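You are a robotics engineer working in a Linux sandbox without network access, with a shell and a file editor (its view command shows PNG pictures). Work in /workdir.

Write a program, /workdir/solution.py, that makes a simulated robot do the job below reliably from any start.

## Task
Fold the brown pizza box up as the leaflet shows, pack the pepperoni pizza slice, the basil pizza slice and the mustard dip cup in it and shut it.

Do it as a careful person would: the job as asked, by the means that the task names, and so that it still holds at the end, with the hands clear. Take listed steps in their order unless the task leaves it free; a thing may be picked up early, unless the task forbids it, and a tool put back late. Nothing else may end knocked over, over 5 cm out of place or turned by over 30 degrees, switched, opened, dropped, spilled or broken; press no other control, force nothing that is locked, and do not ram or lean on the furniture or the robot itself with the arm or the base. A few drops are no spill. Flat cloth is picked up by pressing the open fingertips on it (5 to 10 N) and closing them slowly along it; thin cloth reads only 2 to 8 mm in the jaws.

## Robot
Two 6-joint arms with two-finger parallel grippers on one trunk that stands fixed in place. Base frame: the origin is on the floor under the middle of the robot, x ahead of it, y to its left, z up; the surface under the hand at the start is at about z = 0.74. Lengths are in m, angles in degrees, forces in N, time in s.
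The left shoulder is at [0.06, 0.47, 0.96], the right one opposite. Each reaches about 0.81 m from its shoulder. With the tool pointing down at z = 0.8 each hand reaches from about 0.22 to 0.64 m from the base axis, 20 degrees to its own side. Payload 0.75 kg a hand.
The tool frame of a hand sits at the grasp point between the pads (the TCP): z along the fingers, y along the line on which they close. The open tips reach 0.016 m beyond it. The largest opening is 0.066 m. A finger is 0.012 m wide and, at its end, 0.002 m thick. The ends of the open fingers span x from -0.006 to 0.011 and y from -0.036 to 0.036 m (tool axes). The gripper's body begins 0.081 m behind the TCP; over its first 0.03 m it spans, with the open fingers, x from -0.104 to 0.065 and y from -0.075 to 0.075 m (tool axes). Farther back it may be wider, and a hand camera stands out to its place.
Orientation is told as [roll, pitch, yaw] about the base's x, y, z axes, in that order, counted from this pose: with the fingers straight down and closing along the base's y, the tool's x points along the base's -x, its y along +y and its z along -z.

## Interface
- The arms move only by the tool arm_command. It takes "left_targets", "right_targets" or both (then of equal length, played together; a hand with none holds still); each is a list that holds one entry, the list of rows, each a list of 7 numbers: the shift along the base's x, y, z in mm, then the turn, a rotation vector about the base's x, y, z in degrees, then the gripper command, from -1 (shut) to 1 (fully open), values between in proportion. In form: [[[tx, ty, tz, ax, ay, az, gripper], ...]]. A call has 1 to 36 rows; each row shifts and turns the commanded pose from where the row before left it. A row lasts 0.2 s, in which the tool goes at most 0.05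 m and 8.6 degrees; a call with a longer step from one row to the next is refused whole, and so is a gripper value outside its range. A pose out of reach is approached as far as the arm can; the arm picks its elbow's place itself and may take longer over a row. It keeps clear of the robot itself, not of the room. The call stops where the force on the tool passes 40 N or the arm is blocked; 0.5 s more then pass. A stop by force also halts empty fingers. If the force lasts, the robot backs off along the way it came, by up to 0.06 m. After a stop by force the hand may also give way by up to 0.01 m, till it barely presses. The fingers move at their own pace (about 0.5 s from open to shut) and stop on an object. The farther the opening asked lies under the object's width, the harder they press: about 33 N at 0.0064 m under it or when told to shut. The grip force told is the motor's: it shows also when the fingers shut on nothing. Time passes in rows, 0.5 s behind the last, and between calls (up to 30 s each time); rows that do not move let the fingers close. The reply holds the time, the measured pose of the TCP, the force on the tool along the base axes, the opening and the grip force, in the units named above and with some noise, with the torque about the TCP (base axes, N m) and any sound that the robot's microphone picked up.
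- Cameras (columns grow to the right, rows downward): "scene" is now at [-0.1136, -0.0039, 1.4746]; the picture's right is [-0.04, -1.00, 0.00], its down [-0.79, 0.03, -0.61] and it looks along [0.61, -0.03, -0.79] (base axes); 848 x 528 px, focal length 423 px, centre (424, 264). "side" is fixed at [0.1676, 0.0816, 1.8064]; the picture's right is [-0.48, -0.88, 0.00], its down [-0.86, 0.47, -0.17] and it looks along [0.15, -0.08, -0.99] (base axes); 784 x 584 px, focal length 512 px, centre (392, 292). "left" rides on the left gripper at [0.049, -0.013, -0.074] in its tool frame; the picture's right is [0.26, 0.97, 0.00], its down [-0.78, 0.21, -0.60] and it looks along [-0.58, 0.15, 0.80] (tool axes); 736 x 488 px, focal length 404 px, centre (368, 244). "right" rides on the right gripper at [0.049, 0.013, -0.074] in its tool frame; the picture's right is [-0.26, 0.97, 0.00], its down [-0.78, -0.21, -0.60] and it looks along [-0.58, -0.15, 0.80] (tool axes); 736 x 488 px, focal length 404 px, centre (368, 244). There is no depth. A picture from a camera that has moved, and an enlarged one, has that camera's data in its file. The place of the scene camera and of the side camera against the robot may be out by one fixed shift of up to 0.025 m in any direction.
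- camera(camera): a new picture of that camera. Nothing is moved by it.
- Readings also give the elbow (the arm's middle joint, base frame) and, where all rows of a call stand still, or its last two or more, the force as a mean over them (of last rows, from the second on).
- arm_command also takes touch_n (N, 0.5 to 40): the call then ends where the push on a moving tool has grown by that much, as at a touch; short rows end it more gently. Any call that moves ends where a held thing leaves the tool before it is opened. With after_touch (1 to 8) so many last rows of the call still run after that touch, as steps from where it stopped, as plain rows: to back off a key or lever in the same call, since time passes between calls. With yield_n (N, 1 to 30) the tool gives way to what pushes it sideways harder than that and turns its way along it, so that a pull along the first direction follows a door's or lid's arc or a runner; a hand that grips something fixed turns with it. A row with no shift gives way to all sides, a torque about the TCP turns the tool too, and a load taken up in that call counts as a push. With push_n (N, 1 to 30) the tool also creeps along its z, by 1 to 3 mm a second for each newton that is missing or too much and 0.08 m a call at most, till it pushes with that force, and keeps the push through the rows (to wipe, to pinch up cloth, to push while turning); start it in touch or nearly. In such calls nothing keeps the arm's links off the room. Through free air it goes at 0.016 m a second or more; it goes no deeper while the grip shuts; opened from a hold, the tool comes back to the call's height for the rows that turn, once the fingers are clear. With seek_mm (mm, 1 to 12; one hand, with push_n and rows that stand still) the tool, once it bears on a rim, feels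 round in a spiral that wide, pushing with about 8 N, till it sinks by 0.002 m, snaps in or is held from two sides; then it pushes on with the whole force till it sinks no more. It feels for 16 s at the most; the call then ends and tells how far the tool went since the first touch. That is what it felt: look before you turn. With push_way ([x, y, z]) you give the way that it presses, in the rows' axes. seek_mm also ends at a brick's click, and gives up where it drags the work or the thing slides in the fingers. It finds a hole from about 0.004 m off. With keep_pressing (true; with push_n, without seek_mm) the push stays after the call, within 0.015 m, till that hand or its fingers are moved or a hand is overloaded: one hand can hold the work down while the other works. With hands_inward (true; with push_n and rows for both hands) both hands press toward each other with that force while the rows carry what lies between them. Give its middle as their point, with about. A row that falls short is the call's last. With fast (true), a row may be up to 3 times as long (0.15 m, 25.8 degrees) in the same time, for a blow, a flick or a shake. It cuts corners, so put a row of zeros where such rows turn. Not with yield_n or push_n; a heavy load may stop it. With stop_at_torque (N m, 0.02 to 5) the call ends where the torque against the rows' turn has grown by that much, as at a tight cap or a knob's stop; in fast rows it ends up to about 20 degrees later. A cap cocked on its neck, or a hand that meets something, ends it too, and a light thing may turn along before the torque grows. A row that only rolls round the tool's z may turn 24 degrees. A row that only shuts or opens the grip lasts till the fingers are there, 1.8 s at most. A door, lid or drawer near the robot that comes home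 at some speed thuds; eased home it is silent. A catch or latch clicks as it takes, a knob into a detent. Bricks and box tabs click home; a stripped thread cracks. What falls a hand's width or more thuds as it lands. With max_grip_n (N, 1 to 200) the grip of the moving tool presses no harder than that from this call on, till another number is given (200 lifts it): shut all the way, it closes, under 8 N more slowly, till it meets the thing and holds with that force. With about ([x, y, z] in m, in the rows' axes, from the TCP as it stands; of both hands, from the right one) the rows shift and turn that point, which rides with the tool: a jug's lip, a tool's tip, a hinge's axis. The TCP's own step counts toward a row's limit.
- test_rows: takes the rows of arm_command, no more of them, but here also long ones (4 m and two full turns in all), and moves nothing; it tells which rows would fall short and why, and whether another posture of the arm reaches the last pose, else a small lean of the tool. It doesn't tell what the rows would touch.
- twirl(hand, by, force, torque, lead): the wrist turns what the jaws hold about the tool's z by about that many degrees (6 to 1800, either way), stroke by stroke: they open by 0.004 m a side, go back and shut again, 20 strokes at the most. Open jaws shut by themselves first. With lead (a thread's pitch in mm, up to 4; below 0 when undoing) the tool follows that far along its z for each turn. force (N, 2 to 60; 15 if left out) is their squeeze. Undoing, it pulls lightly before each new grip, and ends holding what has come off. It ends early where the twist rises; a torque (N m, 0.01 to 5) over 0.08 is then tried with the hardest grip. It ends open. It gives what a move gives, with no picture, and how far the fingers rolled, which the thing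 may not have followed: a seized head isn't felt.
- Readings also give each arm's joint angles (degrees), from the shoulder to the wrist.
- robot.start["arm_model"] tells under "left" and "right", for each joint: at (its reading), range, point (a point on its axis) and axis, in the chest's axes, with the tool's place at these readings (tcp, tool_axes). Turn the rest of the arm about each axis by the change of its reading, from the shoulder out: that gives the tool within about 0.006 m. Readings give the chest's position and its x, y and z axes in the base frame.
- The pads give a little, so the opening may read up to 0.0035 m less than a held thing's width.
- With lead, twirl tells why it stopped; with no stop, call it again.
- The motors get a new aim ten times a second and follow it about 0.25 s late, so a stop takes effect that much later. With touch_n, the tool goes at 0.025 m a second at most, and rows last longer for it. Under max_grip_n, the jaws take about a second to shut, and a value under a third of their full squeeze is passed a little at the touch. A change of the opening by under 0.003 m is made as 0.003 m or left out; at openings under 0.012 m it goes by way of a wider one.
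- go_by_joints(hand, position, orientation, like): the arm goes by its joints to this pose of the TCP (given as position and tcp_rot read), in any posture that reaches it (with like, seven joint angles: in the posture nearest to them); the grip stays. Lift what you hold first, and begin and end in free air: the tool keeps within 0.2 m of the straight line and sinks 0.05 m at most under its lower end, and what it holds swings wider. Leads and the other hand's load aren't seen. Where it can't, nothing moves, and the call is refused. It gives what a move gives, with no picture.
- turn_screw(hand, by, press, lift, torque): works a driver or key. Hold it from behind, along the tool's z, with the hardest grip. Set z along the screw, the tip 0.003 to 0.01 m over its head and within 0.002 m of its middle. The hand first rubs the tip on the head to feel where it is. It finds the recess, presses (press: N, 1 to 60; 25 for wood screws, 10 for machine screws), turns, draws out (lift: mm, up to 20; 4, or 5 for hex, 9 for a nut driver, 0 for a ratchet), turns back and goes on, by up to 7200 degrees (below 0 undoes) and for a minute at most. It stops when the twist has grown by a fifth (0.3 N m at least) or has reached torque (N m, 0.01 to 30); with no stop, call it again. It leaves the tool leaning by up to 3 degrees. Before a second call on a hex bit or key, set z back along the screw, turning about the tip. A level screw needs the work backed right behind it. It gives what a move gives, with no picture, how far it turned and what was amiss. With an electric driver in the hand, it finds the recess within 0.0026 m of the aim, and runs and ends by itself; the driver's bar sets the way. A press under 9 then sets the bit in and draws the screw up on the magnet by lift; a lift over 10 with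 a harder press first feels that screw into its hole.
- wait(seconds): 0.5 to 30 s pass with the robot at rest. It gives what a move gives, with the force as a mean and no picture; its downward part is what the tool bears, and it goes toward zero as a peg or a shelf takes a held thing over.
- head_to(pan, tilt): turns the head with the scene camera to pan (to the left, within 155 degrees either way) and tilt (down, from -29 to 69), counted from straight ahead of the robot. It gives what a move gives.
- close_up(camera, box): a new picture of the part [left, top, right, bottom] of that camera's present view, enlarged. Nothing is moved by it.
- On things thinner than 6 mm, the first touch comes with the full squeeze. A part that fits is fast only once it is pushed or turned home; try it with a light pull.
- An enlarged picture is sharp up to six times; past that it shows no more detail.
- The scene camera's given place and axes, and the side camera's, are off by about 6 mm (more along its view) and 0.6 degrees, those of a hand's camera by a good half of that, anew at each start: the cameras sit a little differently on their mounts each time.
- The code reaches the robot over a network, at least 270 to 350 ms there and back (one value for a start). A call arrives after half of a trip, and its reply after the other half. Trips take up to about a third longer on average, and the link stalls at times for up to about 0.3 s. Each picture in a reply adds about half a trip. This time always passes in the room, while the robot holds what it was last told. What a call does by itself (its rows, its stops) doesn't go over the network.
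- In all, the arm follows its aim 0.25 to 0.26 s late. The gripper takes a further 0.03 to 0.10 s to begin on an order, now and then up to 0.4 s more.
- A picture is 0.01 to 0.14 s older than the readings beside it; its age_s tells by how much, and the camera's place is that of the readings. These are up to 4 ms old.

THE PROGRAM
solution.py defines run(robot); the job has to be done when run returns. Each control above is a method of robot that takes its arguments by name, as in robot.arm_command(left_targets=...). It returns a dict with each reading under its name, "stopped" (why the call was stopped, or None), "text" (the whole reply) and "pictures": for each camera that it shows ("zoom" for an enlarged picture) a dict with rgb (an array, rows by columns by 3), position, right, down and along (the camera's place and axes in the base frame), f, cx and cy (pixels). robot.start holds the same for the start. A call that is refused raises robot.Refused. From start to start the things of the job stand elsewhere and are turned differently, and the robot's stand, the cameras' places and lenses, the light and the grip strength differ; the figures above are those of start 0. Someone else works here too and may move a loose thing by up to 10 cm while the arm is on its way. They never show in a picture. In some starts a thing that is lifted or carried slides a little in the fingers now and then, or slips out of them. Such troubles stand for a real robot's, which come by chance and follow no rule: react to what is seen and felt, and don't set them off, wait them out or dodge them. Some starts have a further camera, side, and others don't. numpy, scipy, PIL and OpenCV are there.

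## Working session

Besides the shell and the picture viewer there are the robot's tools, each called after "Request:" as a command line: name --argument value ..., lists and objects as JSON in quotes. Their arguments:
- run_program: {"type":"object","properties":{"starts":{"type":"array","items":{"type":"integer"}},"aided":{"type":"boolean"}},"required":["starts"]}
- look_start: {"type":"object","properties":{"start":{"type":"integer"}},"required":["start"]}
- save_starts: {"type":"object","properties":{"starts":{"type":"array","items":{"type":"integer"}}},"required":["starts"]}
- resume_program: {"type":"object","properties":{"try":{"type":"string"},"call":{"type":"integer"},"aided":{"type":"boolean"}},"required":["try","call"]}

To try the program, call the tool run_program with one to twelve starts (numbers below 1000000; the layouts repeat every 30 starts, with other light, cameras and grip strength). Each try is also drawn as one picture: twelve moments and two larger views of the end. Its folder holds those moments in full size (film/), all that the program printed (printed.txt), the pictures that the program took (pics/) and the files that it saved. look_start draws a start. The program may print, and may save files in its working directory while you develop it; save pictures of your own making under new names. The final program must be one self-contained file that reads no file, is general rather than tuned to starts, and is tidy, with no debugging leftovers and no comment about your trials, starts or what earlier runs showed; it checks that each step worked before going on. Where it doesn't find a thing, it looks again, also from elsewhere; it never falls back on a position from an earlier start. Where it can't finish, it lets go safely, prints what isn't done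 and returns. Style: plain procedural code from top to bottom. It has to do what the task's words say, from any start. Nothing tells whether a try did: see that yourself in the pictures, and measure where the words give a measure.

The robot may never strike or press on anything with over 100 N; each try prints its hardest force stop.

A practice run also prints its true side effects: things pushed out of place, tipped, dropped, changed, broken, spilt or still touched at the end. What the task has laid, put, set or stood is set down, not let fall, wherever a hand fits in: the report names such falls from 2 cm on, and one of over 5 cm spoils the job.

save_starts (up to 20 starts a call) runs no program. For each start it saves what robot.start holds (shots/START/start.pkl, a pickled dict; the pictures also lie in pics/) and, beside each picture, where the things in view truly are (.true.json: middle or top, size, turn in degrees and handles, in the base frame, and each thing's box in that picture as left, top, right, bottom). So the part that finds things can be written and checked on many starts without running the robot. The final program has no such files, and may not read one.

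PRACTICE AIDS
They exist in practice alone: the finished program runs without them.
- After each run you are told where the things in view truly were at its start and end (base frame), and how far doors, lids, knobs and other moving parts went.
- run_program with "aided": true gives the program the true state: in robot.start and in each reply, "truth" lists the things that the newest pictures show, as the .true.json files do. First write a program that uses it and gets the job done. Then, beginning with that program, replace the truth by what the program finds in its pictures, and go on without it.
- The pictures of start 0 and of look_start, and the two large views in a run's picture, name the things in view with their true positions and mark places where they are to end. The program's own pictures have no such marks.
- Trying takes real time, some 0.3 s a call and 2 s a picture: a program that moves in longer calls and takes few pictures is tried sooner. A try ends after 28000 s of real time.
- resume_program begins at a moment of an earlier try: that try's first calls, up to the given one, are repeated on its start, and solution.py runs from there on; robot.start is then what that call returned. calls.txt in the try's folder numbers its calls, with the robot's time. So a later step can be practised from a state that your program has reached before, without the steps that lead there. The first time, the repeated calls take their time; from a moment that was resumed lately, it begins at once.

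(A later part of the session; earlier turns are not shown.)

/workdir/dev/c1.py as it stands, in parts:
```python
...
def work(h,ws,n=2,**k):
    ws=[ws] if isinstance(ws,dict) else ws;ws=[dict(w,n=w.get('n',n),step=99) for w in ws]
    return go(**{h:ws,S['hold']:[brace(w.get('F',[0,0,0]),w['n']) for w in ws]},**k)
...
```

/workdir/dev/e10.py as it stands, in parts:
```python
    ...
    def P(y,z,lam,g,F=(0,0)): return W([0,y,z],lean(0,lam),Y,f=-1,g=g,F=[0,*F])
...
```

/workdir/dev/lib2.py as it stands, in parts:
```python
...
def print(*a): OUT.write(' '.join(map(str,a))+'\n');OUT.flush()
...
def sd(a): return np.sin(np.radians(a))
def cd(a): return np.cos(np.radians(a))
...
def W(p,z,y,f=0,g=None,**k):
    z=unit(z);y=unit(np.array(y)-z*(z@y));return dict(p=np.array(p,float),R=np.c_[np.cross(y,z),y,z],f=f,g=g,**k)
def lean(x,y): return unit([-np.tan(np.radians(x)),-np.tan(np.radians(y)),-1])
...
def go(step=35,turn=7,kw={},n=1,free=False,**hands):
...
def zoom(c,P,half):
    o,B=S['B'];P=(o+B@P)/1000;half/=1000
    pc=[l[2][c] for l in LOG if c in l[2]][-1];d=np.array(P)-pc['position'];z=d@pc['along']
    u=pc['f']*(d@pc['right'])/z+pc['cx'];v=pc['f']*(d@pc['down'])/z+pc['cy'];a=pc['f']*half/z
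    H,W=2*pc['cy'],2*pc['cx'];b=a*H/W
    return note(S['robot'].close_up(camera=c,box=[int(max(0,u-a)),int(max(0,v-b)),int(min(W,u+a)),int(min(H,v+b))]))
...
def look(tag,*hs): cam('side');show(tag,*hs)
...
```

```bash
cd /workdir; cat dev/c1.py; echo ------; cat dev/e7.py; echo ------; cat dev/e10.py; echo -----; cat o; cat dev/dry.py
```

```text
def hold(h,p,z,N=22,up=70):
    w=W([*p,3],z,np.cross(Z,z),g=66);w=by(w,[0,0,6*abs(w['R'][2,0])])
    go(**{h:[by(w,[0,0,up]),by(w,[0,0,12])]},free=True)
    go(**{h:[by(w,[0,0,4],step=4),by(w,[0,0,-1],step=3),by(w,[0,0,-1],F=[0,0,-N],n=2)]});look('held',h)
    S['hold']=h;S['N']=N
    return by(w,[0,0,-1],F=[0,0,-N])
def brace(F,n): return dict(F=[-.5*F[0],-.5*F[1],-S['N']],n=n)
def work(h,ws,n=2,**k):
    ws=[ws] if isinstance(ws,dict) else ws;ws=[dict(w,n=w.get('n',n),step=99) for w in ws]
    return go(**{h:ws,S['hold']:[brace(w.get('F',[0,0,0]),w['n']) for w in ws]},**k)
def reach(h,w,tol=1.,tag=''):
    e=np.zeros(3)
    for i in range(4):
        work(h,by(w,e));d=w['p']-tip(h);look(f'{tag} reach',h)
        if np.linalg.norm(d[:2]@unit(w['F'][:2]))<tol: break
        e+=.8*d
def let(h,up=15): go(**{h:[dict(d=[0,0,1],n=2),dict(d=[0,0,up])]},free=True)
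def tool(u,lam,sl,yaw=10):
    "sl: vector along the edge, the way and angle by which the body leans"
    a=np.linalg.norm(sl);e=unit(sl);v=u*cd(yaw)+e*sd(yaw);y=v*cd(lam)-Z*sd(lam);z=-Z*cd(lam)-v*sd(lam);x=np.cross(y,z);x*=np.sign(x@e)
    return z*cd(a)-x*sd(a),y
def engage(h,c,u,L,zy,N,up=25):
    w=W(c+u*(L+6),*zy,f=1,g=66);w=by(w,[0,0,6*abs(w['R'][2,0])])
    go(**{h:[by(w,[0,0,up]),by(w,[0,0,8])]},free=True)
    work(h,[by(w,[0,0,4],n=1),by(w,[0,0,-1]),by(w,[0,0,-1],F=[0,0,-3],n=1)])
    w=at(w,c+u*(L+1)+Z*min(w['p'][2],tip(h)[2]));work(h,[dict(w,F=-6*u-2*Z),dict(w,F=-N*u-3*Z)]);show('in',h)
    return at(w,tip(h))
def prise(h,c,u,L,zy,N=11,top=27,up=70,T=4.5):
    c0=c
    for k in range(7):
        w=engage(h,c0,u,L,zy,N,up if k==0 else 25);c=w['p']-u*L
        def arc(a,N): r=u*cd(a)+Z*sd(a);t=Z*cd(a)-u*sd(a);return at(w,c+L*r,F=-N*r+min(a/13,1)*T*t)
        work(h,[arc(a,N) for a in [0,1]+list(range(3,top+1,3))],1);ok=(tip(h)-arc(top,N)['p'])@u>-8 or 'dry' in S
        look('prised' if ok else 'SLIP',h)
        if ok: break
        work(h,[by(arc(top,0),Z*10,F=[0,0,0])],4);reframe()
    work(h,[dict(arc(top,0),F=[0,0,0]),by(arc(top,0),u*14,F=[0,0,0])],3);reframe();show('free',h)
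def side(h,sx,y,lam,sl,tops,N):
    u=sx*X;prise(h,np.array([sx*94,y-55,0.]),u,48,tool(u,lam,sl),N);c=np.array([sx*94,y,0.])
    w=engage(h,c,u,48,tool(u,lam+3,sl,0),6);c=c+Z*1.5;zz=w['R'][:,2]
    def arc(a,k=1):
        r=u*cd(a)+Z*sd(a);t=Z*cd(a)-u*sd(a);m=np.interp(a,[70,85],[0,1]);o=np.interp(a,[15,50,80,130],[8,8,10,12]);f=min(15,90-a)
        return at(w,c+(48-o*m)*r-1.5*t+o*(1-m)*zz,F=k*np.interp(a,[12,25,60,130],[7,8,5.5,5.5])*(Z*sd(f)-u*cd(f)))
    work(h,[arc(a) for a in range(14,47,4)],1);show('45',h)
    work(h,[arc(a) for a in range(50,76,5)],1);show('75',h)
    work(h,[arc(b) for b in np.linspace(80,135,8)]+[dict(arc(tops),F=arc(tops)['F']*3,n=3)],1);look(tops,h)
    work(h,[arc(135)]+[arc(b,k) for b,k in zip(np.linspace(130,65,6),np.linspace(1,0,6))],1);look('rest',h)
    go(**{h:dict(d=[0,0,60])})
def fake(x,y,yaw):
    if 'dry' in S: S['T'][''].update(centre=[x/1000,y/1000,.741],yaw=yaw+180);S['T']['back wall']['axis']=rot(Z,yaw)[:,0]
def slide(x,y):
    h=S['hold'];o,B=S['B'];d=B.T@([x,y,740]-o)
    go(**{h:[dict(F=[0,0,-7],n=2),dict(d=d,F=3.5*unit(d)-7*Z,step=10),dict(F=[0,0,-7],n=2),dict(F=[0,0,-S['N']],n=2)]})
    fake(x,y,np.degrees(np.arctan2(B[1,0],B[0,0])));reframe();print('at',S['B'][0]);show('slid',h)
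def branch(h,ws):
    o,B=S['B'];best=None
    for s in(1,-1):
        v=[dict(w,R=w['R']*[s,s,1],f=w['f']*s,keep=1) for w in ws];q=np.r_[S[h]['q'][:3],0,70,0];Q=[]
        for w in v: q=solve(h,o+B@w['p']-B@w['R']@tipoff(0,0),B@w['R'],q)[0];Q.append(q[5])
        Q=np.array(Q);Q-=360*np.round(Q.mean()/360);c=9*max(0,np.abs(Q).max()-160)+abs(Q[0]-S[h]['q'][5])/9
        if best is None or c<best[0]: best=(c,v)
    return best[1]
def ear(h,sx,sy,ts=84,top=160):
    H=np.array([sx*94,sy*95.5,1.5]);up=sx*X*cd(ts)+Z*sd(ts);n=Z*cd(ts)-sx*X*sd(ts)
    A=list(np.linspace(-4,top,22));ws=branch(h,[W(H+32*up+44*(sy*Y*cd(a)+n*sd(a)),-up,n*cd(a)-sy*Y*sd(a),g=0) for a in A])
    go(**{h:[by(ws[0],45*Z,g=40),dict(ws[0],g=40,step=15)]},free=True)
    go(**{h:dict(ws[0],n=3)},kw=dict(max_grip_n=15));show('pinched',h)
    go(**{h:ws[1:13]},turn=8.4);look('mid',h)
    go(**{h:ws[13:]},turn=8.4);look('top',h)
    go(**{h:ws[:11:-1]+[dict(ws[12],g=30,n=2)]},turn=8.4);go(**{h:dict(d=[0,0,50])},free=True);look('rest',h)
def drag(x,y,yaw,N=9):
    P={'left':(np.array([0,40.]),lean(0,12)),'right':(np.array([0,-220.]),lean(0,-12))};w={}
    for h,(p,z) in P.items(): w[h]=W([*p,4.2],z,X,g=66)
    go(**{h:[by(w[h],[0,0,70]),by(w[h],[0,0,12])] for h in w},free=True)
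    go(**{h:[by(w[h],[0,0,4],step=4),by(w[h],[0,0,-1],step=3),by(w[h],[0,0,-1],F=[0,0,-N],n=2)] for h in w});look('held',*w)
    o,B=S['B'];R=B.T@rot(Z,yaw);t={h:dict(w[h],p=B.T@([x,y,740]-o)+R@tip(h)-Z,R=R@w[h]['R']) for h in w};e={h:np.zeros(3) for h in w}
    for i in range(1):
        d={h:(t[h]['p']-tip(h))*[1,1,0] for h in w};m=max(np.linalg.norm(v) for v in d.values())
        if m<3: break
        for h in w: e[h]+=d[h]*(i>0)
        go(**{h:by(t[h],e[h],F=-N*Z+.5*N*d[h]/max(5,np.linalg.norm(d[h])),n=int(m/8)+2) for h in w});look('dragged',*w)
    for h in w: t[h]=at(t[h],tip(h))
    go(**{h:[dict(t[h],F=-N*Z,n=2),dict(t[h],n=2),by(t[h],[0,0,80])] for h in w},free=True)
    if 'dry' in S: S['T'][''].update(centre=[x/1000,y/1000,.741],yaw=yaw+180);S['T']['back wall']['axis']=rot(Z,yaw)[:,0]
    reframe();print('at',S['B'][0],S['T']['']['yaw'])
------
def run(robot):
    init(robot);reframe()
    go(right=W([-40,-150,150],lean(0,-20),X),left=W([0,200,150],lean(0,20),X),free=True)
    w=hold('right',[22,-15],lean(0,-29),18);reframe()
    side('left',-1,60,8,8*Y,148,11)
    go(left=dict(d=[60,70,20]));slide(345,85);let('right',20);reframe();print('=== near',len(LOG)-1)
    hold('right',[-22,-15],lean(0,-29),17,20);reframe()
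    side('left',1,60,7,10*Y,148,9)
    let('right',20);reframe();print('=== sides',len(LOG)-1)
    hold('right',[0,-25],lean(0,-29),12,20);reframe()
    ear('left',1,1)
    ear('left',-1,1)
    slide(355,-20)
    let('right',90);go(right=dict(d=[0,-130,20]));reframe();print('=== front ears',len(LOG)-1)
    hold('left',[0,25],lean(0,29),12,90);reframe()
    ear('right',1,-1,87)
    ear('right',-1,-1)
    let('left',90);go(left=dict(d=[0,130,40]),right=dict(d=[0,-130,40]));look('end');zoom('scene',[0,0,0],200);print('=== ears',len(LOG)-1)
    dump()
------
def front(h):
    c=np.array([0,99,0.]);prise(h,c,Y,100.7,tool(Y,8,3*X,6),8,30,T=2)
    w=engage(h,c,Y,98,tool(Y,10,3*X,0),3);c=c+1.5*Z
    def arc(a,k=1):
        r=Y*cd(a)+Z*sd(a);t=Z*cd(a)-Y*sd(a);m=np.interp(a,[65,85],[0,1]);f=min(15,90-a);g=np.interp(a,[50,90],[66,30])
        return at(w,c+(100.7-15*m)*r-1.5*t+12*(1-m)*w['R'][:,2],F=k*np.interp(a,[10,25,60],[4,4,2.2])*(Z*sd(f)-Y*cd(f)),g=g)
    work(h,[arc(a) for a in range(9,46,4)],1);look('45',h)
    work(h,[arc(a) for a in range(50,91,5)],1);look('90',h)
    work(h,[arc(70,.5),arc(55,.2),arc(40,0),by(arc(40,0),12*Y)],2);look('rest',h)
    def P(y,z,lam,g,F=(0,0)): return W([0,y,z],lean(0,lam),Y,f=-1,g=g,F=[0,*F])
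    go(**{h:[dict(d=[0,10,45]),P(195,105,30,20),P(192,58,30,20)]},free=True)
    work(h,[P(99+88*cd(a),2+88*sd(a),30,20,(-2,.5)) for a in range(45,91,5)],1);look('90',h)
    work(h,[P(88,84,30,30,(-2,-1)),P(78,75,30,36,(-2,-2)),P(71,65,30,38,(-2,-2))],2);look('150',h);zoom('scene',[0,70,30],140)
    work(h,[P(67,55,26,38,(-4,-3)),P(65,45,20,38,(-4,-4))],2);look('190',h);zoom('scene',[0,70,30],140)
    work(h,[P(67,35,14,34,(-3,-4)),P(72,26,8,28,(-2,-3))],2);look('230',h);zoom('scene',[0,70,30],140)
    work(h,[P(80,18,3,19,(-1,-1))],3);look('250',h);zoom('scene',[0,70,30],140)
    v=W([0,95.7,14],lean(0,0),Y,f=0,g=0)
    work(h,[dict(v,n=4)],1,kw=dict(max_grip_n=200));look('pinch',h);zoom('scene',[0,70,30],140)
    work(h,[dict(v,g=30,n=3)],1);go(**{h:dict(d=[0,0,60])},free=True);look('rest',h);zoom('scene',[0,70,30],140)
def run(robot):
    S['n0']=104
    init(robot);note(robot.arm_command(left_targets=[[[0]*6+[1]]],max_grip_n=200));cam('scene');reframe()
    hold('right',[0,-30],lean(0,-29),14,90);reframe()
    front('left')
    let('right',90);print('=== front',len(LOG)+103)
    dump()
-----
#!/bin/bash
d=$(ls -d /workdir/runs/*/ | tail -1); cat $d/out.txt; tail -5 $d/printed.txt
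import sys,pickle,json,glob,os,numpy as np
from scipy.spatial import cKDTree
sys.path.insert(0,'/workdir');n=int(sys.argv[1]) if len(sys.argv)>1 else 0
st=pickle.load(open(f'/workdir/shots/{n}/start.pkl','rb'));T={}
for f in glob.glob(f'/workdir/shots/{n}/pics/*.true.json'):
    for t in json.load(open(f))['things']: T[t['name']]=t
for k in ('left side','right side','lid','front wall','inner wall','wall top','back wall'): T.setdefault('brown pizza box '+k,dict(name='brown pizza box '+k,now=0,axis=[1,0,0]))
st['truth']=list(T.values());os.chdir('/tmp')
import solution as s
def grid(x,y,z,d=8): return np.array(np.meshgrid(*[np.linspace(a,b,int((b-a)/d)+2) for a,b in(x,y,z)])).reshape(3,-1).T
def hand(g):
    P=[grid((-22,22),(-79,79),(-101,-75)),grid((45,65),(-20,20),(-85,-65)),grid((-110,0),(-25,25),(-140,-88)),grid((-28,28),(-30,30),(-215,-100))]
    for b in range(0,90,6):
        c=min(b,66);q=grid((-3.5-.42*c,8.5+.325*c),(g/2+.08*b,g/2+2+.445*min(b,55)),(16-b,16-b));P+=[q,q*[1,-1,1]]
    return np.vstack(P)
def cloud(h,q,g):
    p,R=s.true_pose(h,q);P=s.fk(h,q)[2];t=np.linspace(0,1,25)[:,None]
    fo=np.vstack([P[2]+t*(P[4]-P[2])+d for d in np.r_[np.eye(3),-np.eye(3)]*22]);return np.vstack([p+hand(g)@R.T,fo])
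class Fake:
    start=st
    def __init__(me): me.r={k:v for k,v in st.items() if k!='pictures'};me.r['text']='';me.Q={'left':[],'right':[]};me.n=0;me.rows=0
    def arm_command(me,**k):
        r=me.r=dict(me.r);me.n+=1;tr=s.S['trace']
        if not tr: return r
        1;best=(1e9,0);low=1e9
        for i in range(max(map(len,tr.values()))):
            a,b=[cloud(h,*tr[h][min(i,len(tr[h])-1)]) for h in tr];best=min(best,(cKDTree(a).query(b,distance_upper_bound=60)[0].min(),i));low=min(low,*[np.where((c[:,0]<178)&(c[:,2]<835),0,c[:,2]).min() for c in(a,b)])
        if best[0]<15 or low<733: s.print('HIT call',me.n,'gap %.0f row %d'%best,'low %.0f'%low,*[s.I(s.tip(h,s.S[h]['q'])) for h in tr])
        for h in('left','right'):
            if h+'_targets' in k:
                me.rows+=len(k[h+'_targets'][0])
                for w in k[h+'_targets'][0]: assert np.linalg.norm(w[:3])<50 and np.linalg.norm(w[3:6])<8.6,w
                q=s.S[h]['q'];p,R=s.fk(h,q)[:2];me.Q[h]+=[a for a,g in tr[h]]
                r[h+'_position']=p/1000;r[h+'_tcp_rot']=s.Rot.from_matrix(R@s.R0).as_euler('xyz',degrees=True);r[h+'_joint angles']=np.insert(q,2,0);r[h+'_grip_width']=s.S[h]['g']/1000
        return r
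    def camera(me,**k): me.n+=1;return {'truth':st['truth'],'pictures':st['pictures']}
    close_up=camera
    def wait(me,**k): me.n+=1;return me.r
if len(sys.argv)>3: T["brown pizza box"].update(centre=[int(sys.argv[2])/1000,int(sys.argv[3])/1000,.741])
f=Fake();s.S['trace']={};s.S['dry']=1;s.run(f)
for l in open('/tmp/out.txt'):
    if 'REACH' in l or 'HIT' in l: print(l,end='')
for h in f.Q:
    if f.Q[h]: print(h,np.min(f.Q[h],0),np.max(f.Q[h],0))
print(f.n,'calls',f.rows,'rows')
```

```bash
cd /workdir; ./o; ls runs/033_start0 runs/033_start0/pics | head -80; cat dev/mont.py; ls pics | head
```

```text
held #110 r [  0.5 -28.8   4.3] lag(0 1 -1) F(-3 -5 19) w66 lbe=86 lfe=84 ls=77 rbe=86 rfe=85 rs=77 box(0 0 1) -0 t0
in #114 l [  0.9 201.6   0.3] lag(1 1 0) F(-5 13 6) w66  box(-0 1 1) -0 t0
prised #116 l [  1.7 183.9  50.8] lag(1 -4 0) F(2 6 -1) w66 fw=15 iw=14 wt=20 box(1 0 1) -0 t0
free #118 l [ -0.9 200.2  49.9] lag(-1 -1 -1) F(3 -4 -2) w66 fw=0 iw=-1 wt=4 box(0 0 1) -0 t0
in #121 l [  2.3 200.3   0.3] lag(2 2 0) F(-4 8 8) w66  box(0 0 1) -0 t0
45 #123 l [  1.9 168.1  59.4] lag(3 -1 -0) F(-1 4 -2) w66 fw=15 iw=14 wt=39 box(0 0 1) -0 t0
90 #125 l [ 1.6 97.2 89.6] lag(2 -3 2) F(-3 4 2) w30 fw=65 iw=11 wt=44 box(0 0 1) -0 t0
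rest #127 l [  0.3 184.7  51.9] lag(1 -1 -2) F(3 -3 -2) w64 fw=31 iw=1 wt=22 box(0 0 1) -0 t0
90 #130 l [ 0.4 97.3 92.2] lag(0 -2 2) F(-3 4 1) w20 fw=75 iw=5 lfe=85 ls=76 rfe=86 wt=31 box(0 0 1) -0 t0
150 #132 l [ 0.9 63.2 73.3] lag(1 -7 8) F(-2 1 8) w39 fw=90 iw=10 lfe=102 ls=77 rfe=102 rs=78 wt=50 box(0 0 1) -0 t0
190 #135 l [ 0.9 49.4 65.8] lag(1 -15 21) F(-4 5 21) w38 fw=104 iw=6 lfe=146 ls=69 rfe=150 rs=70 wt=48 box(0 0 1) -0 t0
230 #138 l [ 1.1 52.8 54.8] lag(1 -19 29) F(-6 5 27) w28 fw=110 lfe=153 ls=63 rfe=153 rs=63 wt=54 box(0 0 1) -0 t0
250 #141 l [ 0.8 56.6 49.3] lag(1 -23 31) F(-4 -0 25) w19 fw=115 iw=5 lfe=156 ls=56 rfe=156 rs=56 box(0 0 1) -0 t0
pinch #144 l [ 1.2 70.  45. ] lag(1 -26 31) F(-3 -3 23) w0 fw=120 iw=1 lfe=158 ls=49 rfe=159 rs=49 wt=55 box(0 0 1) -0 t0
rest #148 l [ 1.2 95.5 74.6] lag(0 0 0) F(0 -0 -2) w30 fw=83 iw=2 lfe=101 ls=59 rfe=101 rs=60 wt=54 box(0 0 1) -0 t0
=== front 150
runs/033_start0:
calls.txt
film
film.png
log.pkl
out.txt
pics
printed.txt
solution.py

runs/033_start0/pics:
130_zoom.json
130_zoom.png
132_scene.json
132_scene.png
133_side.json
133_side.png
136_side.json
136_side.png
137_side.json
137_side.png
143_side.json
143_side.png
145_side.json
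145_side.png
151_side.json
151_side.png
153_side.json
153_side.png
156_side.json
156_side.png
159_side.json
159_side.png
161_side.json
161_side.png
162_zoom.json
162_zoom.png
164_side.json
164_side.png
165_zoom.json
165_zoom.png
168_side.json
168_side.png
169_zoom.json
169_zoom.png
171_side.json
171_side.png
172_zoom.json
172_zoom.png
174_side.json
174_side.png
175_zoom.json
175_zoom.png
178_side.json
178_side.png
179_zoom.json
179_zoom.png
import sys,cv2,numpy as np
# mont.py cols width gain files...
c=int(sys.argv[1]);w=int(sys.argv[2]);g=float(sys.argv[3]);fs=sys.argv[4:]
ims=[]
for f in fs:
    im=cv2.imread(f);h=int(w*.66);s=min(w/im.shape[1],h/im.shape[0]);im=cv2.resize(im,None,fx=s,fy=s,interpolation=cv2.INTER_AREA)
    im=(255*(im/255.)**(1/g)).astype('u1');o=np.zeros((h,w,3),'u1');o[:im.shape[0],:im.shape[1]]=im[:h,:w]
    cv2.putText(o,f.split('/')[-1][:-4],(4,14),0,.5,(0,255,255),1);ims.append(o)
while len(ims)%c: ims.append(0*ims[0])
cv2.imwrite('/tmp/m.png',np.vstack([np.hstack(ims[i:i+c]) for i in range(0,len(ims),c)]))
```

View /workdir/start0/pics/000_scene.png

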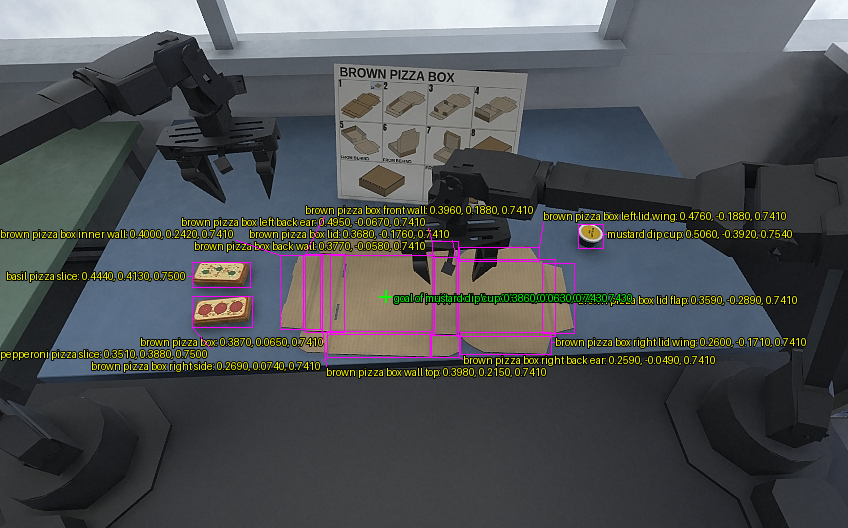

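```bash
cd /workdir/runs/033_start0/pics; python3 ../../../dev/mont.py 2 640 1.4 130_zoom.png 162_zoom.png 165_zoom.png 179_zoom.png; ls /workdir/pics /workdir/runs/002_start0/pics | head -30
```

```text
/workdir/pics:

/workdir/runs/002_start0/pics:
000_left.json
000_left.png
000_right.json
000_right.png
000_scene.json
000_scene.png
000_side.json
000_side.png
002_scene.json
002_scene.png
003_zoom.json
003_zoom.png
004_zoom.json
004_zoom.png
005_zoom.json
005_zoom.png
006_zoom.json
006_zoom.png
007_zoom.json
007_zoom.png
008_zoom.json
008_zoom.png
009_zoom.json
009_zoom.png
010_zoom.json
010_zoom.png
011_zoom.json
```

View /tmp/m.png

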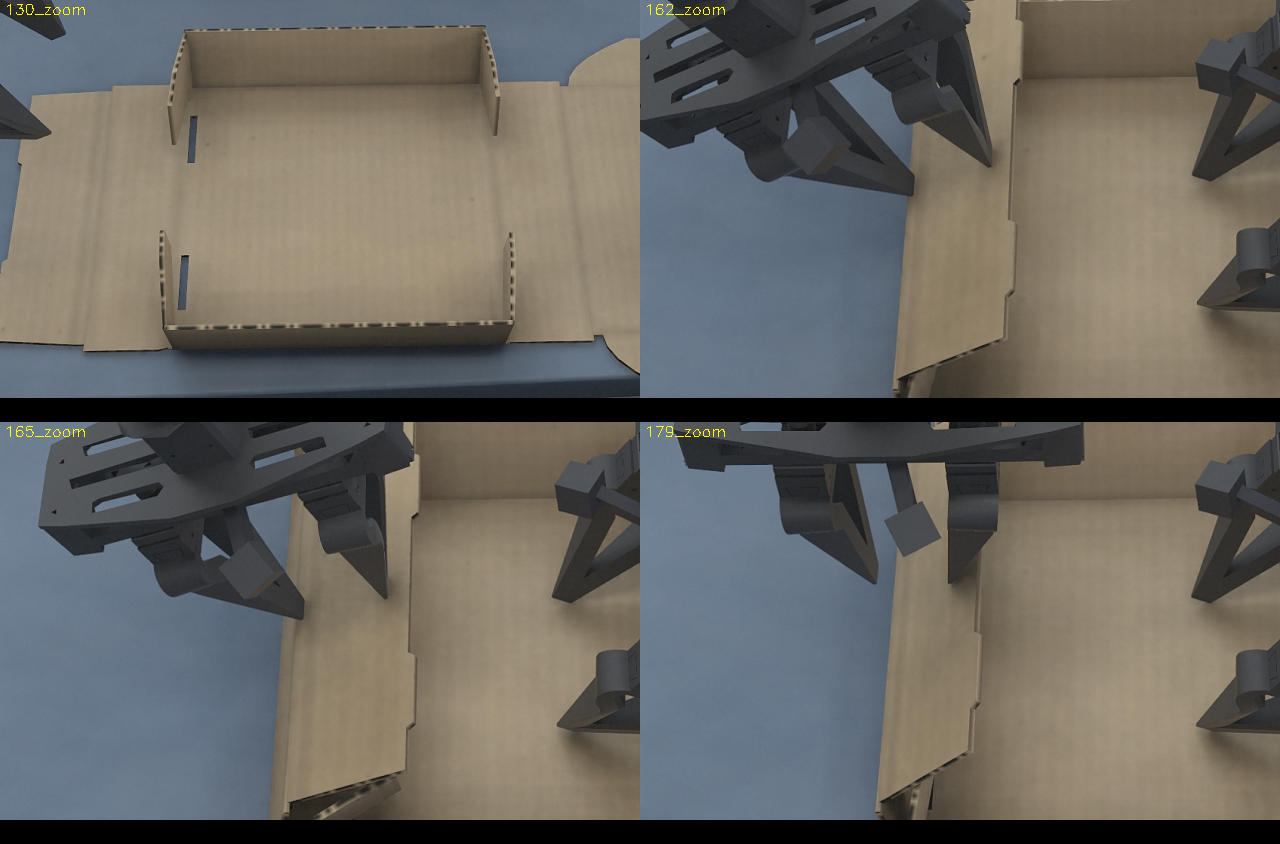

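```bash
cd /workdir; python3 - <<'E'
import json,glob
for t in json.load(open('shots/0/pics/000_scene.true.json'))['things']: print(t)
E
python3 - <<'E'
s=open('/workdir/dev/e10.py').read()
a=s.index("    def P(y,z");b=s.index("    v=W([0,95.7,14]")
s=s[:a]+'''    def P(i,o,F=(0,0)):
        d=np.array(o,float)-i;return W([0,*i],lean(0,np.degrees(np.arctan2(-d[1],d[0]))),Y,f=-1,g=np.hypot(*d)-2,F=[0,*F])
    def Q(y,z,F=(0,0)): return P([y,z],[y+49,z-34],F)
    go(**{h:[dict(d=[0,10,45]),Q(195,105),Q(192,58)]},free=True)
    work(h,[Q(99+88*cd(a),2+88*sd(a),(-2,.5)) for a in range(45,91,5)],1);look('90',h)
    work(h,[P([82,82],[128,49],(-2,-1)),P([68,70],[110,38],(-2,-1.5))],3);look('150',h);zoom('scene',[0,70,30],140)
    work(h,[P([60,58],[104,32],(-2,-2)),P([58,45],[102,25],(-3,-2.5))],3);look('190',h);zoom('scene',[0,70,30],140)
    work(h,[P([62,32],[101,20],(-3,-2.5)),P([71,21],[101,16],(-3,-2))],3);look('230',h);zoom('scene',[0,70,30],140)
    work(h,[P([82,15],[101,14],(-3,-1))],3);look('250',h);zoom('scene',[0,70,30],140)
'''+s[b:]
open('/workdir/dev/e10.py','w').write(s)
E
cat dev/lib2.py dev/c1.py dev/e10.py > solution.py; python3 dev/dry.py 0 351 -9
```

```text
{'name': 'brown pizza box', 'centre': [0.387, 0.065, 0.741], 'size': [0.188, 0.198, 0.003], 'yaw': 176.0, 'tilt': 0, 'foot_top_z': [0.74, 0.743], 'box': [330, 255, 434, 334]}
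{'name': 'pepperoni pizza slice', 'centre': [0.351, 0.388, 0.75], 'size': [0.105, 0.052, 0.02], 'yaw': -86.0, 'tilt': 0, 'foot_top_z': [0.74, 0.76], 'box': [192, 296, 252, 327]}
{'name': 'brown pizza box inside', 'top': [0.386, 0.063, 0.743], 'size': [0.161, 0.161], 'yaw': 176.0}
{'name': 'basil pizza slice', 'centre': [0.444, 0.413, 0.75], 'size': [0.105, 0.052, 0.02], 'yaw': 85.0, 'tilt': 0, 'foot_top_z': [0.74, 0.76], 'box': [192, 262, 250, 287]}
{'name': 'mustard dip cup', 'centre': [0.506, -0.392, 0.754], 'size': [0.052, 0.052, 0.029], 'yaw': 157.0, 'tilt': 0, 'foot_top_z': [0.74, 0.769], 'box': [578, 224, 603, 248]}
{'name': 'brown pizza box right back ear', 'centre': [0.259, -0.049, 0.741], 'handles': [[0.262, -0.069, 0.741]], 'moves': 'turns', 'axis': [-1.0, 0.08, 0.0], 'pivot': [0.261, -0.022, 0.741], 'now': 0.0, 'shut_open': [90.0, 0.0], 'box': [430, 335, 459, 357]}
{'name': 'brown pizza box back wall', 'centre': [0.377, -0.058, 0.741], 'moves': 'turns', 'axis': [-1.0, 0.08, 0.0], 'pivot': [0.379, -0.034, 0.741], 'now': -0.0, 'shut_open': [90.0, 0.0], 'box': [432, 257, 458, 335]}
{'name': 'brown pizza box right lid wing', 'centre': [0.26, -0.171, 0.741], 'handles': [[0.246, -0.181, 0.741]], 'moves': 'turns', 'axis': [0.08, 1.0, 0.0], 'pivot': [0.279, -0.169, 0.741], 'now': 0.0, 'shut_open': [90.0, 0.0], 'box': [460, 332, 551, 354]}
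{'name': 'brown pizza box right side', 'centre': [0.269, 0.074, 0.741], 'moves': 'turns', 'axis': [0.08, 1.0, 0.0], 'pivot': [0.293, 0.072, 0.741], 'now': 0.0, 'shut_open': [90.0, 0.0], 'box': [327, 331, 431, 357]}
{'name': 'brown pizza box lid', 'centre': [0.368, -0.176, 0.741], 'moves': 'turns', 'axis': [-1.0, 0.08, 0.0], 'pivot': [0.375, -0.082, 0.741], 'now': 0.0, 'shut_open': [90.0, 0.0], 'box': [456, 259, 555, 336]}
{'name': 'brown pizza box left back ear', 'centre': [0.495, -0.067, 0.741], 'handles': [[0.483, -0.087, 0.741]], 'moves': 'turns', 'axis': [-1.0, 0.08, 0.0], 'pivot': [0.498, -0.04, 0.741], 'now': 0.0, 'shut_open': [90.0, 0.0], 'box': [432, 241, 458, 257]}
{'name': 'brown pizza box inner wall', 'centre': [0.4, 0.242, 0.741], 'handles': [[0.402, 0.257, 0.741]], 'moves': 'turns', 'axis': [1.0, -0.08, 0.0], 'pivot': [0.399, 0.218, 0.741], 'now': 0.0, 'shut_open': [90.0, 0.0], 'box': [280, 255, 320, 329]}
{'name': 'brown pizza box wall top', 'centre': [0.398, 0.215, 0.741], 'moves': 'turns', 'axis': [1.0, -0.08, 0.0], 'pivot': [0.398, 0.211, 0.741], 'now': -0.0, 'shut_open': [90.0, 0.0], 'box': [303, 255, 322, 329]}
{'name': 'brown pizza box front wall', 'centre': [0.396, 0.188, 0.741], 'moves': 'turns', 'axis': [1.0, -0.08, 0.0], 'pivot': [0.394, 0.163, 0.741], 'now': -0.0, 'shut_open': [90.0, 0.0], 'box': [305, 254, 344, 332]}
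{'name': 'brown pizza box left lid wing', 'centre': [0.476, -0.188, 0.741], 'handles': [[0.488, -0.199, 0.741]], 'moves': 'turns', 'axis': [-0.08, -1.0, 0.0], 'pivot': [0.457, -0.183, 0.741], 'now': 0.0, 'shut_open': [90.0, 0.0], 'box': [459, 247, 539, 261]}
{'name': 'brown pizza box lid flap', 'centre': [0.359, -0.289, 0.741], 'handles': [[0.358, -0.301, 0.741]], 'moves': 'turns', 'axis': [-1.0, 0.08, 0.0], 'pivot': [0.361, -0.27, 0.741], 'now': 0.0, 'shut_open': [90.0, 0.0], 'box': [542, 263, 574, 333]}
left [ 24.4   6.2  81.9  -2.7  33.3 -32.3] [ 52.9  42.  120.7  57.8  88.7  45.6]
right [49.1 24.3 77.5 -0.  24.7 61.5] [ 61.8  38.4 100.4  45.1  78.9 122.1]
46 calls 253 rows
```

Request:
resume_program --try "028_start0" --call 104 --aided true

```text
start 0: the program crashed; ended at 235 s after 33 calls; force stops 1, the hardest at 40 N; side effects: pizza box front is still touched; pizza box inner is still touched; picture: runs/034_start0/film.png
truly, at the start (base frame, m): brown pizza box middle [0.387, 0.065, 0.741], turned 176.0 degrees; pepperoni pizza slice middle [0.351, 0.388, 0.75], turned -86.0 degrees; brown pizza box inside top [0.386, 0.063, 0.743], turned 176.0 degrees; basil pizza slice middle [0.444, 0.413, 0.75], turned 85.0 degrees; mustard dip cup middle [0.506, -0.392, 0.754], turned 157.0 degrees; brown pizza box right back ear middle [0.259, -0.049, 0.741], turned to 0.0 degrees (shut 90.0, open 0.0); brown pizza box back wall middle [0.377, -0.058, 0.741], turned to -0.0 degrees (shut 90.0, open 0.0); brown pizza box right lid wing middle [0.26, -0.171, 0.741], turned to 0.0 degrees (shut 90.0, open 0.0); brown pizza box right side middle [0.269, 0.074, 0.741], turned to 0.0 degrees (shut 90.0, open 0.0); brown pizza box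 lid middle [0.368, -0.176, 0.741], turned to 0.0 degrees (shut 90.0, open 0.0); brown pizza box left back ear middle [0.495, -0.067, 0.741], turned to 0.0 degrees (shut 90.0, open 0.0); brown pizza box inner wall middle [0.4, 0.242, 0.741], turned to 0.0 degrees (shut 90.0, open 0.0); brown pizza box wall top middle [0.398, 0.215, 0.741], turned to -0.0 degrees (shut 90.0, open 0.0); brown pizza box front wall middle [0.396, 0.188, 0.741], turned to -0.0 degrees (shut 90.0, open 0.0); brown pizza box left lid wing middle [0.476, -0.188, 0.741], turned to 0.0 degrees (shut 90.0, open 0.0); brown pizza box lid flap middle [0.359, -0.289, 0.741], turned to 0.0 degrees (shut 90.0, open 0.0)
truly, at the end (base frame, m): brown pizza box middle [0.354, -0.01, 0.741], turned 178.0 degrees; pepperoni pizza slice middle [0.351, 0.388, 0.75], turned -86.0 degrees; brown pizza box inside top [0.354, -0.012, 0.743], turned 178.0 degrees; basil pizza slice middle [0.444, 0.413, 0.75], turned 85.0 degrees; mustard dip cup middle [0.506, -0.392, 0.754], turned 157.0 degrees; brown pizza box wall top middle [0.357, 0.085, 0.792], turned to 39.6 degrees (shut 90.0, open 0.0); brown pizza box inner wall middle [0.356, 0.059, 0.792], turned to 54.3 degrees (shut 90.0, open 0.0); brown pizza box front wall middle [0.357, 0.088, 0.766], turned to 92.1 degrees (shut 90.0, open 0.0); brown pizza box left front ear middle [0.426, 0.075, 0.769], turned to 107.1 degrees (shut 90.0, open 0.0); brown pizza box right front ear middle [0.287, 0.079, 0.769], turned to 107.9 degrees (shut 90.0, open 0.0); brown pizza box back wall middle [0.349, -0.133, 0.741], turned to 0.0 degrees (shut 90.0, open 0.0); brown pizza box left back ear middle [0.421, -0.11, 0.769], turned to 85.5 degrees (shut 90.0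, open 0.0); brown pizza box right back ear middle [0.28, -0.105, 0.769], turned to 85.5 degrees (shut 90.0, open 0.0); brown pizza box left side middle [0.451, -0.013, 0.765], turned to 82.6 degrees (shut 90.0, open 0.0); brown pizza box right side middle [0.257, -0.007, 0.765], turned to 82.6 degrees (shut 90.0, open 0.0); brown pizza box lid middle [0.345, -0.251, 0.742], turned to -0.0 degrees (shut 90.0, open 0.0)
truly, parts that move: brown pizza box right back ear turns from 90 (shut) to 0 (open) degrees: 0 at the start, 0 to 85.6 on the way, 85.5 at the end; brown pizza box back wall turns from 90 (shut) to 0 (open) degrees: -0 at the start, -0 to -0 on the way, 0 at the end; brown pizza box right lid wing turns from 90 (shut) to 0 (open) degrees: 0 at the start, 0 to 0 on the way, 0 at the end; brown pizza box right side turns from 90 (shut) to 0 (open) degrees: 0 at the start, 0 to 82.6 on the way, 82.6 at the end; brown pizza box lid turns from 90 (shut) to 0 (open) degrees: 0 at the start, 0 to 0 on the way, -0 at the end; brown pizza box left back ear turns from 90 (shut) to 0 (open) degrees: 0 at the start, 0 to 85.6 on the way, 85.5 at the end; brown pizza box inner wall turns from 90 (shut) to 0 (open) degrees: 0 at the start, -1.2 to 54.5 on the way, 54.3 at the end; brown pizza box wall top turns from 90 (shut) to 0 (open) degrees: -0 at the start, -0 to 46 on the way, 39.6 at the end
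Traceback (most recent call last):
  File "solution.py", line 237, in run
    front('left')
    ~~~~~^^^^^^^^
  File "solution.py", line 228, in front
    work(h,[P([62,32],[101,20],(-3,-2.5)),P([71,21],[101,16],(-3,-2))],3);look('230',h);zoom('scene',[0,70,30],140)
    ~~~~^^^^^^^^^^^^^^^^^^^^^^^^^^^^^^^^^^^^^^^^^^^^^^^^^^^^^^^^^^^^^^^^^
  File "solution.py", line 136, in work
    return go(**{h:ws,S['hold']:[brace(w.get('F',[0,0,0]),w['n']) for w in ws]},**k)
  File "solution.py", line 96, in go
    print('STOP',r['stopped']);print(r['text'][-200:]);show('stop',*hands);dump();raise SystemError
                                                                                  ^^^^^^^^^^^^^^^^^
SystemError
```

```bash
cd /workdir; ./o; d=$(ls -d runs/*/ | tail -1); python3 dev/mont.py 3 520 1.4 $(ls $d/pics/*zoom.png | tail -6)
```

```text
held #110 r [  1.2 -29.2   4.3] lag(1 1 -1) F(-3 -6 19) w66 lbe=86 lfe=84 ls=77 rbe=86 rfe=85 rs=77 box(0 0 1) -0 t0
in #114 l [  2.  201.4   0.4] lag(2 1 0) F(-4 14 6) w66  box(-0 1 1) -0 t0
prised #116 l [  2.6 183.2  50.7] lag(1 -5 -0) F(-0 7 -1) w66 fw=13 iw=14 wt=24 box(-0 1 1) -0 t0
free #118 l [  1.  201.   50.2] lag(0 0 -1) F(3 -4 -2) w66 fw=0 iw=-1 wt=6 box(0 0 1) -0 t0
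in #121 l [  0.7 200.1   0.2] lag(1 2 -0) F(-5 8 8) w66  box(0 0 1) -0 t0
45 #123 l [  0.5 168.4  59.9] lag(1 -1 0) F(-1 4 -2) w66 fw=19 iw=14 wt=35 box(0 0 1) -0 t0
90 #125 l [ 0.4 97.  89.5] lag(0 -3 2) F(-3 5 2) w30 fw=69 iw=10 wt=39 box(0 0 1) -0 t0
rest #127 l [  0.5 186.3  51.7] lag(1 -1 -2) F(3 -3 -2) w66 fw=33 iw=1 wt=19 box(0 0 1) -0 t0
90 #130 l [ 1.  95.6 92.5] lag(1 -3 2) F(-3 4 1) w59 fw=79 iw=4 lfe=86 ls=76 rfe=86 wt=27 box(0 0 1) -0 t0
150 #132 l [ 1.1 63.1 73.1] lag(1 -5 3) F(-2 3 6) w50 fw=94 iw=11 lfe=105 ls=77 rfe=107 rs=78 wt=44 box(0 0 1) -0 t0
190 #135 l [ 1.8 56.3 57.4] lag(2 -2 12) F(-12 20 23) w46 iw=38 lfe=114 ls=81 rfe=114 rs=81 wt=45 box(0 0 1) -0 t0
STOP stopped in row 5 (left hand): the force on the tool passed its limit at 40 N (the readings are from after the stop); the commanded pose is now the measured one
.4]
stops so far: 1, the hardest at 40 N
stopped in row 5 (left hand): the force on the tool passed its limit at 40 N (the readings are from after the stop); the commanded pose is now the measured one
stop #137 l [ 4.7 54.9 52.7] lag(5 -9 30) F(1 0 2) w44 r [  3.  -30.1   4.6] lag(4 1 -0) F(-1 -2 2) w66 fw=92 iw=54 lfe=108 ls=83 rfe=108 rs=83 wt=39 box(2 -2 1) -0 t0
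    return go(**{h:ws,S['hold']:[brace(w.get('F',[0,0,0]),w['n']) for w in ws]},**k)
  File "solution.py", line 96, in go
    print('STOP',r['stopped']);print(r['text'][-200:]);show('stop',*hands);dump();raise SystemError
                                                                                  ^^^^^^^^^^^^^^^^^
SystemError
```

View /tmp/m.png

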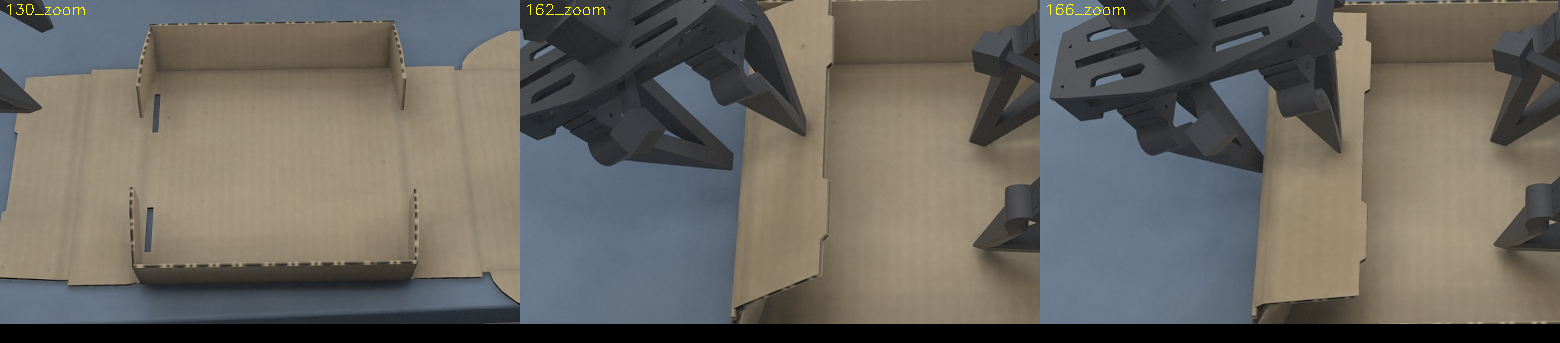

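```bash
cd /workdir; cat runs/028_start0/out.txt | cut -c1-170 | head -70; grep -h "^1[3-8][0-9] " runs/0*/out.txt | cut -c1-170 | head -30
```

```text
held #5 r [ 24.2 -11.7   4.3] lag(2 3 -1) F(-1 -1 18) w66  box(0 0 1) 1 t0
in #9 l [-143.     2.9    0.3] lag(0 -2 -0) F(-18 5 10) w66  box(0 0 1) 1 t0
prised #11 l [-139.1    3.    16. ] lag(-1 0 -6) F(-14 0 -5) w66 rs=19 box(2 -1 1) -0 t0
free #13 l [-152.4    3.6   19.8] lag(1 -0 -2) F(2 -3 -2) w66 rs=4 box(0 0 1) -0 t0
in #16 l [-141.5   59.6    0.4] lag(1 -0 0) F(-9 2 3) w66  box(0 0 1) -0 t0
45 #17 l [-131.9   59.5   25.1] lag(-5 1 -2) F(-12 4 -1) w66 rs=35 box(1 -1 1) -0 t0
75 #18 l [-101.9   56.8   41.6] lag(4 -2 4) F(-8 3 3) w66 rs=79 box(1 -1 1) -0 t0
148 #20 l [-59.1  56.5  25.7] lag(5 -4 4) F(-11 2 21) w66 rbe=-28 rfe=-28 rs=147 box(1 -1 1) -0 t0
rest #22 l [-113.4   58.3   37.1] lag(1 -0 1) F(3 -4 -2) w66 rbe=-16 rfe=-16 rs=77 box(1 -1 1) -0 t0
at [351.  83. 740.]
slid #26 r [ 10.2 -10.2   4.3] lag(-3 3 -1) F(3 7 12) w66 rs=76 box(0 0 1) -0 t0
=== near 28
held #31 r [-21.5 -17.1   4.2] lag(0 -2 -1) F(0 -1 22) w66  box(-0 2 1) -0 t0
in #35 l [143.7   5.    1.4] lag(1 0 0) F(20 -5 -2) w66  box(0 0 1) -0 t0
prised #37 l [138.    7.8  21.2] lag(-0 3 -2) F(17 -3 -3) w66 ls=24 box(-1 1 1) 1 t0
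free #39 l [155.9   1.5  26.5] lag(1 -1 3) F(-5 3 1) w66 ls=7 box(0 0 1) 0 t0
in #42 l [142.5  58.3   1.8] lag(-0 -2 1) F(13 -3 2) w66  box(0 0 1) 0 t0
45 #43 l [129.8  62.2  26.1] lag(3 4 -1) F(12 -2 -2) w66 ls=39 box(-1 2 1) 1 t0
75 #44 l [110.4  62.2  41. ] lag(5 3 3) F(10 -1 1) w66 ls=68 box(-2 2 1) 1 t0
148 #46 l [63.7 59.8 24.2] lag(-1 -0 2) F(11 -1 20) w66 lbe=-24 lfe=-24 ls=146 box(-2 2 1) 1 t0
rest #48 l [114.4  57.6  35.7] lag(0 -1 0) F(-4 3 1) w66 lbe=-15 lfe=-15 ls=76 box(-2 2 1) 1 t0
=== sides 51
held #54 r [  0.5 -24.4   4.2] lag(1 1 -1) F(-4 -7 19) w66  box(1 1 1) 0 t0
pinched #57 l [ 98.9 140.6  31.2] lag(-1 1 -2) F(0 -0 1) w19 lfe=-5 box(-0 1 1) 0 t0
mid #59 l [52.5 97.6 35.4] lag(-1 2 -3) F(-1 2 -3) w2 lfe=89 ls=83 box(-0 1 1) 0 t0
top #61 l [81.1 55.1 32.4] lag(-1 1 -2) F(-3 3 -4) w2 lfe=159 box(-0 1 1) 0 t0
rest #64 l [54.1 95.4 87. ] lag(0 0 0) F(0 0 -2) w30 lfe=84 ls=76 box(-0 1 1) 0 t0
pinched #66 l [-101.   138.    32.8] lag(-1 -1 -0) F(-2 2 -0) w15 rfe=-6 box(-0 1 1) 0 t0
mid #68 l [-55.8  96.5  36.8] lag(-2 1 -1) F(-4 6 4) w2 rfe=92 rs=85 box(-0 1 1) 0 t0
top #70 l [-79.9  59.5  34. ] lag(2 5 -1) F(-2 6 8) w2 rfe=159 rs=88 box(-0 1 1) 0 t0
rest #73 l [-52.4  93.1  88.4] lag(0 0 0) F(-1 -0 -2) w30 rfe=86 rs=77 box(-0 1 1) 0 t0
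at [351.  -7. 740.]
slid #75 r [  0.2 -37.2   4.3] lag(-3 2 -1) F(3 5 9) w66 rfe=85 box(0 0 1) -0 t0
=== front ears 78
held #81 l [-0.  22.6  5. ] lag(-0 -2 0) F(-4 3 16) w66  box(1 0 1) -0 t0
pinched #84 r [ 102.  -138.9   33.2] lag(3 0 -0) F(-3 -2 0) w16 lbe=-5 box(0 0 1) -0 t0
mid #86 r [ 54.4 -97.3  36.2] lag(3 -2 0) F(-3 -4 -0) w2 lbe=90 ls=87 box(0 -1 1) -0 t0
top #88 r [ 82.6 -57.3  34.6] lag(2 -3 0) F(-5 -7 1) w2 lbe=161 ls=86 box(0 -1 1) -0 t0
rest #91 r [ 52.7 -97.9  83.6] lag(0 0 0) F(0 -0 -2) w30 lbe=86 ls=77 box(0 -1 1) -0 t0
pinched #93 r [-101.8 -138.6   33.6] lag(-1 1 1) F(1 4 -2) w7 rbe=-1 box(0 -1 1) -0 t0
mid #95 r [-55.6 -96.5  38.5] lag(-2 -1 1) F(-4 -6 4) w2 rbe=91 rs=84 box(0 -1 1) -0 t0
top #97 r [-80.3 -58.7  35. ] lag(2 -5 0) F(-3 -10 4) w2 rbe=160 rs=88 box(0 -1 1) -0 t0
rest #100 r [-54.1 -94.7  87.4] lag(0 0 0) F(0 1 -2) w30 rbe=86 rs=77 box(0 -1 1) -0 t0
end #103  box(0 -1 2) -0 t0
=== ears 104
130 reach #51 l [-59.   56.4  30.9] lag(12 6 -2) F(-2 2 1) w66  box(0 0 1) -0 t0
130 reach #53 l [-69.2  53.1  31.5] lag(11 8 -3) F(3 -2 -2) w66  box(0 0 1) -0 t0
130 reach #55 l [-69.4  51.5  33.8] lag(12 9 -2) F(-0 -1 -1) w66  box(0 0 1) -0 t0
130 reach #57 l [-69.   48.   33.2] lag(14 7 -2) F(-1 3 2) w66  box(0 0 1) -0 t0
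130 #34 l [-50.6  61.   31.5] lag(19 11 -2) F(-2 2 1) w66 rs=61 box(2 -1 1) -0 t0
140 #38 l [-50.1  61.   24.1] lag(14 11 -4) F(-2 3 2) w66  box(2 -1 1) -0 t0
135 #22 l [-63.7  51.8  31. ] lag(6 -3 3) F(-4 1 7) w66 rbe=-1 rfe=-1 rs=135 box(2 -1 1) -0 t0
150 #26 l [-58.8  54.7  26.7] lag(5 -0 6) F(-7 6 18) w66 rbe=-22 rfe=-22 rs=145 box(2 -1 1) -0 t0
160 #30 l [-57.2  56.   23.2] lag(4 1 8) F(-11 10 26) w66 rbe=-44 rfe=-44 rs=152 box(2 -1 1) -0 t0
170 #34 l [-53.5  55.3  15.8] lag(5 0 7) F(-7 7 22) w66 rbe=-78 rfe=-78 rs=161 box(2 -1 1) -0 t0
178 #38 l [-53.   56.9  15.3] lag(5 2 11) F(-12 14 32) w66 rbe=-79 rfe=-79 rs=162 box(2 -1 1) -0 t0
150 #22 l [-50.   70.4  11.6] lag(14 15 -9) F(-2 2 1) w66  box(1 -1 1) -0 t0
150 #44 l [34.5 54.2  5.8] lag(-29 -6 -15) F(0 0 2) w66  box(-4 -1 1) 3 t0
160 #54 l [81.4 64.7 27.5] lag(0 -0 1) F(-4 3 0) w19  box(0 0 1) -0 t0
160 #64 l [-80.2  64.2  25.7] lag(1 -2 -1) F(-2 2 3) w19  box(0 0 1) -0 t0
160 #80 r [ 83.7 -66.3  28.8] lag(3 -1 2) F(-5 -5 1) w19  box(0 0 1) -0 t0
160 #90 r [-82.2 -65.3  26.2] lag(-1 1 0) F(-2 -5 0) w19  box(0 0 1) -0 t0
150 #23 l [-51.   69.4  11.1] lag(13 14 -10) F(-3 2 1) w66  box(0 0 1) -0 t0
150 #41 l [-62.4  53.3  25. ] lag(1 -2 4) F(-16 6 28) w66 rbe=-26 rfe=-26 rs=147 box(0 -1 1) -0 t0
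150 #59 l [36.9 46.6  3.7] lag(-27 -8 -17) F(5 -2 5) w66  box(-4 3 1) 2 t0
160 #68 l [82.8 64.7 27.2] lag(2 -0 1) F(-4 2 1) w19  box(0 0 1) 1 t0
150 #20 l [-60.3  51.7  24.8] lag(3 -3 4) F(-12 4 23) w66 rbe=-32 rfe=-32 rs=149 box(1 0 1) -0 t0
148 #20 l [-59.1  56.5  25.7] lag(5 -4 4) F(-11 2 21) w66 rbe=-28 rfe=-28 rs=147 box(1 -1 1) -0 t0
148 #46 l [63.7 59.8 24.2] lag(-1 -0 2) F(11 -1 20) w66 lbe=-24 lfe=-24 ls=146 box(-2 2 1) 1 t0
135 #125 l [-2.7 65.5 79.3] lag(-3 -8 2) F(-2 4 5) w26 fw=90 iw=10 lfe=100 ls=76 rfe=99 wt=42 box(1 0 1) -0 t0
180 #127 l [-2.6 55.9 54.8] lag(-3 -5 4) F(-1 2 12) w26 fw=92 iw=37 lfe=109 ls=83 rfe=109 rs=83 wt=52 box(1 0 1) -0 t0
180 #119 l [-3.3 63.5 40.8] lag(-3 3 -11) F(3 -4 -2) w0  box(-0 1 1) -0 t0
180 #126 l [-0.9 56.1 54.5] lag(-1 -4 3) F(3 -5 5) w0 fw=81 iw=27 lfe=98 ls=85 rfe=98 rs=85 wt=72 box(0 0 1) -0 t0
150 #132 l [ 2.7 63.8 76.1] lag(3 -7 11) F(-3 4 13) w38 fw=91 iw=2 lfe=95 ls=76 rfe=95 wt=19 box(1 0 1) -0 t0
150 #132 l [ 0.9 63.2 73.3] lag(1 -7 8) F(-2 1 8) w39 fw=90 iw=10 lfe=102 ls=77 rfe=102 rs=78 wt=50 box(0 0 1) -0 t0
```

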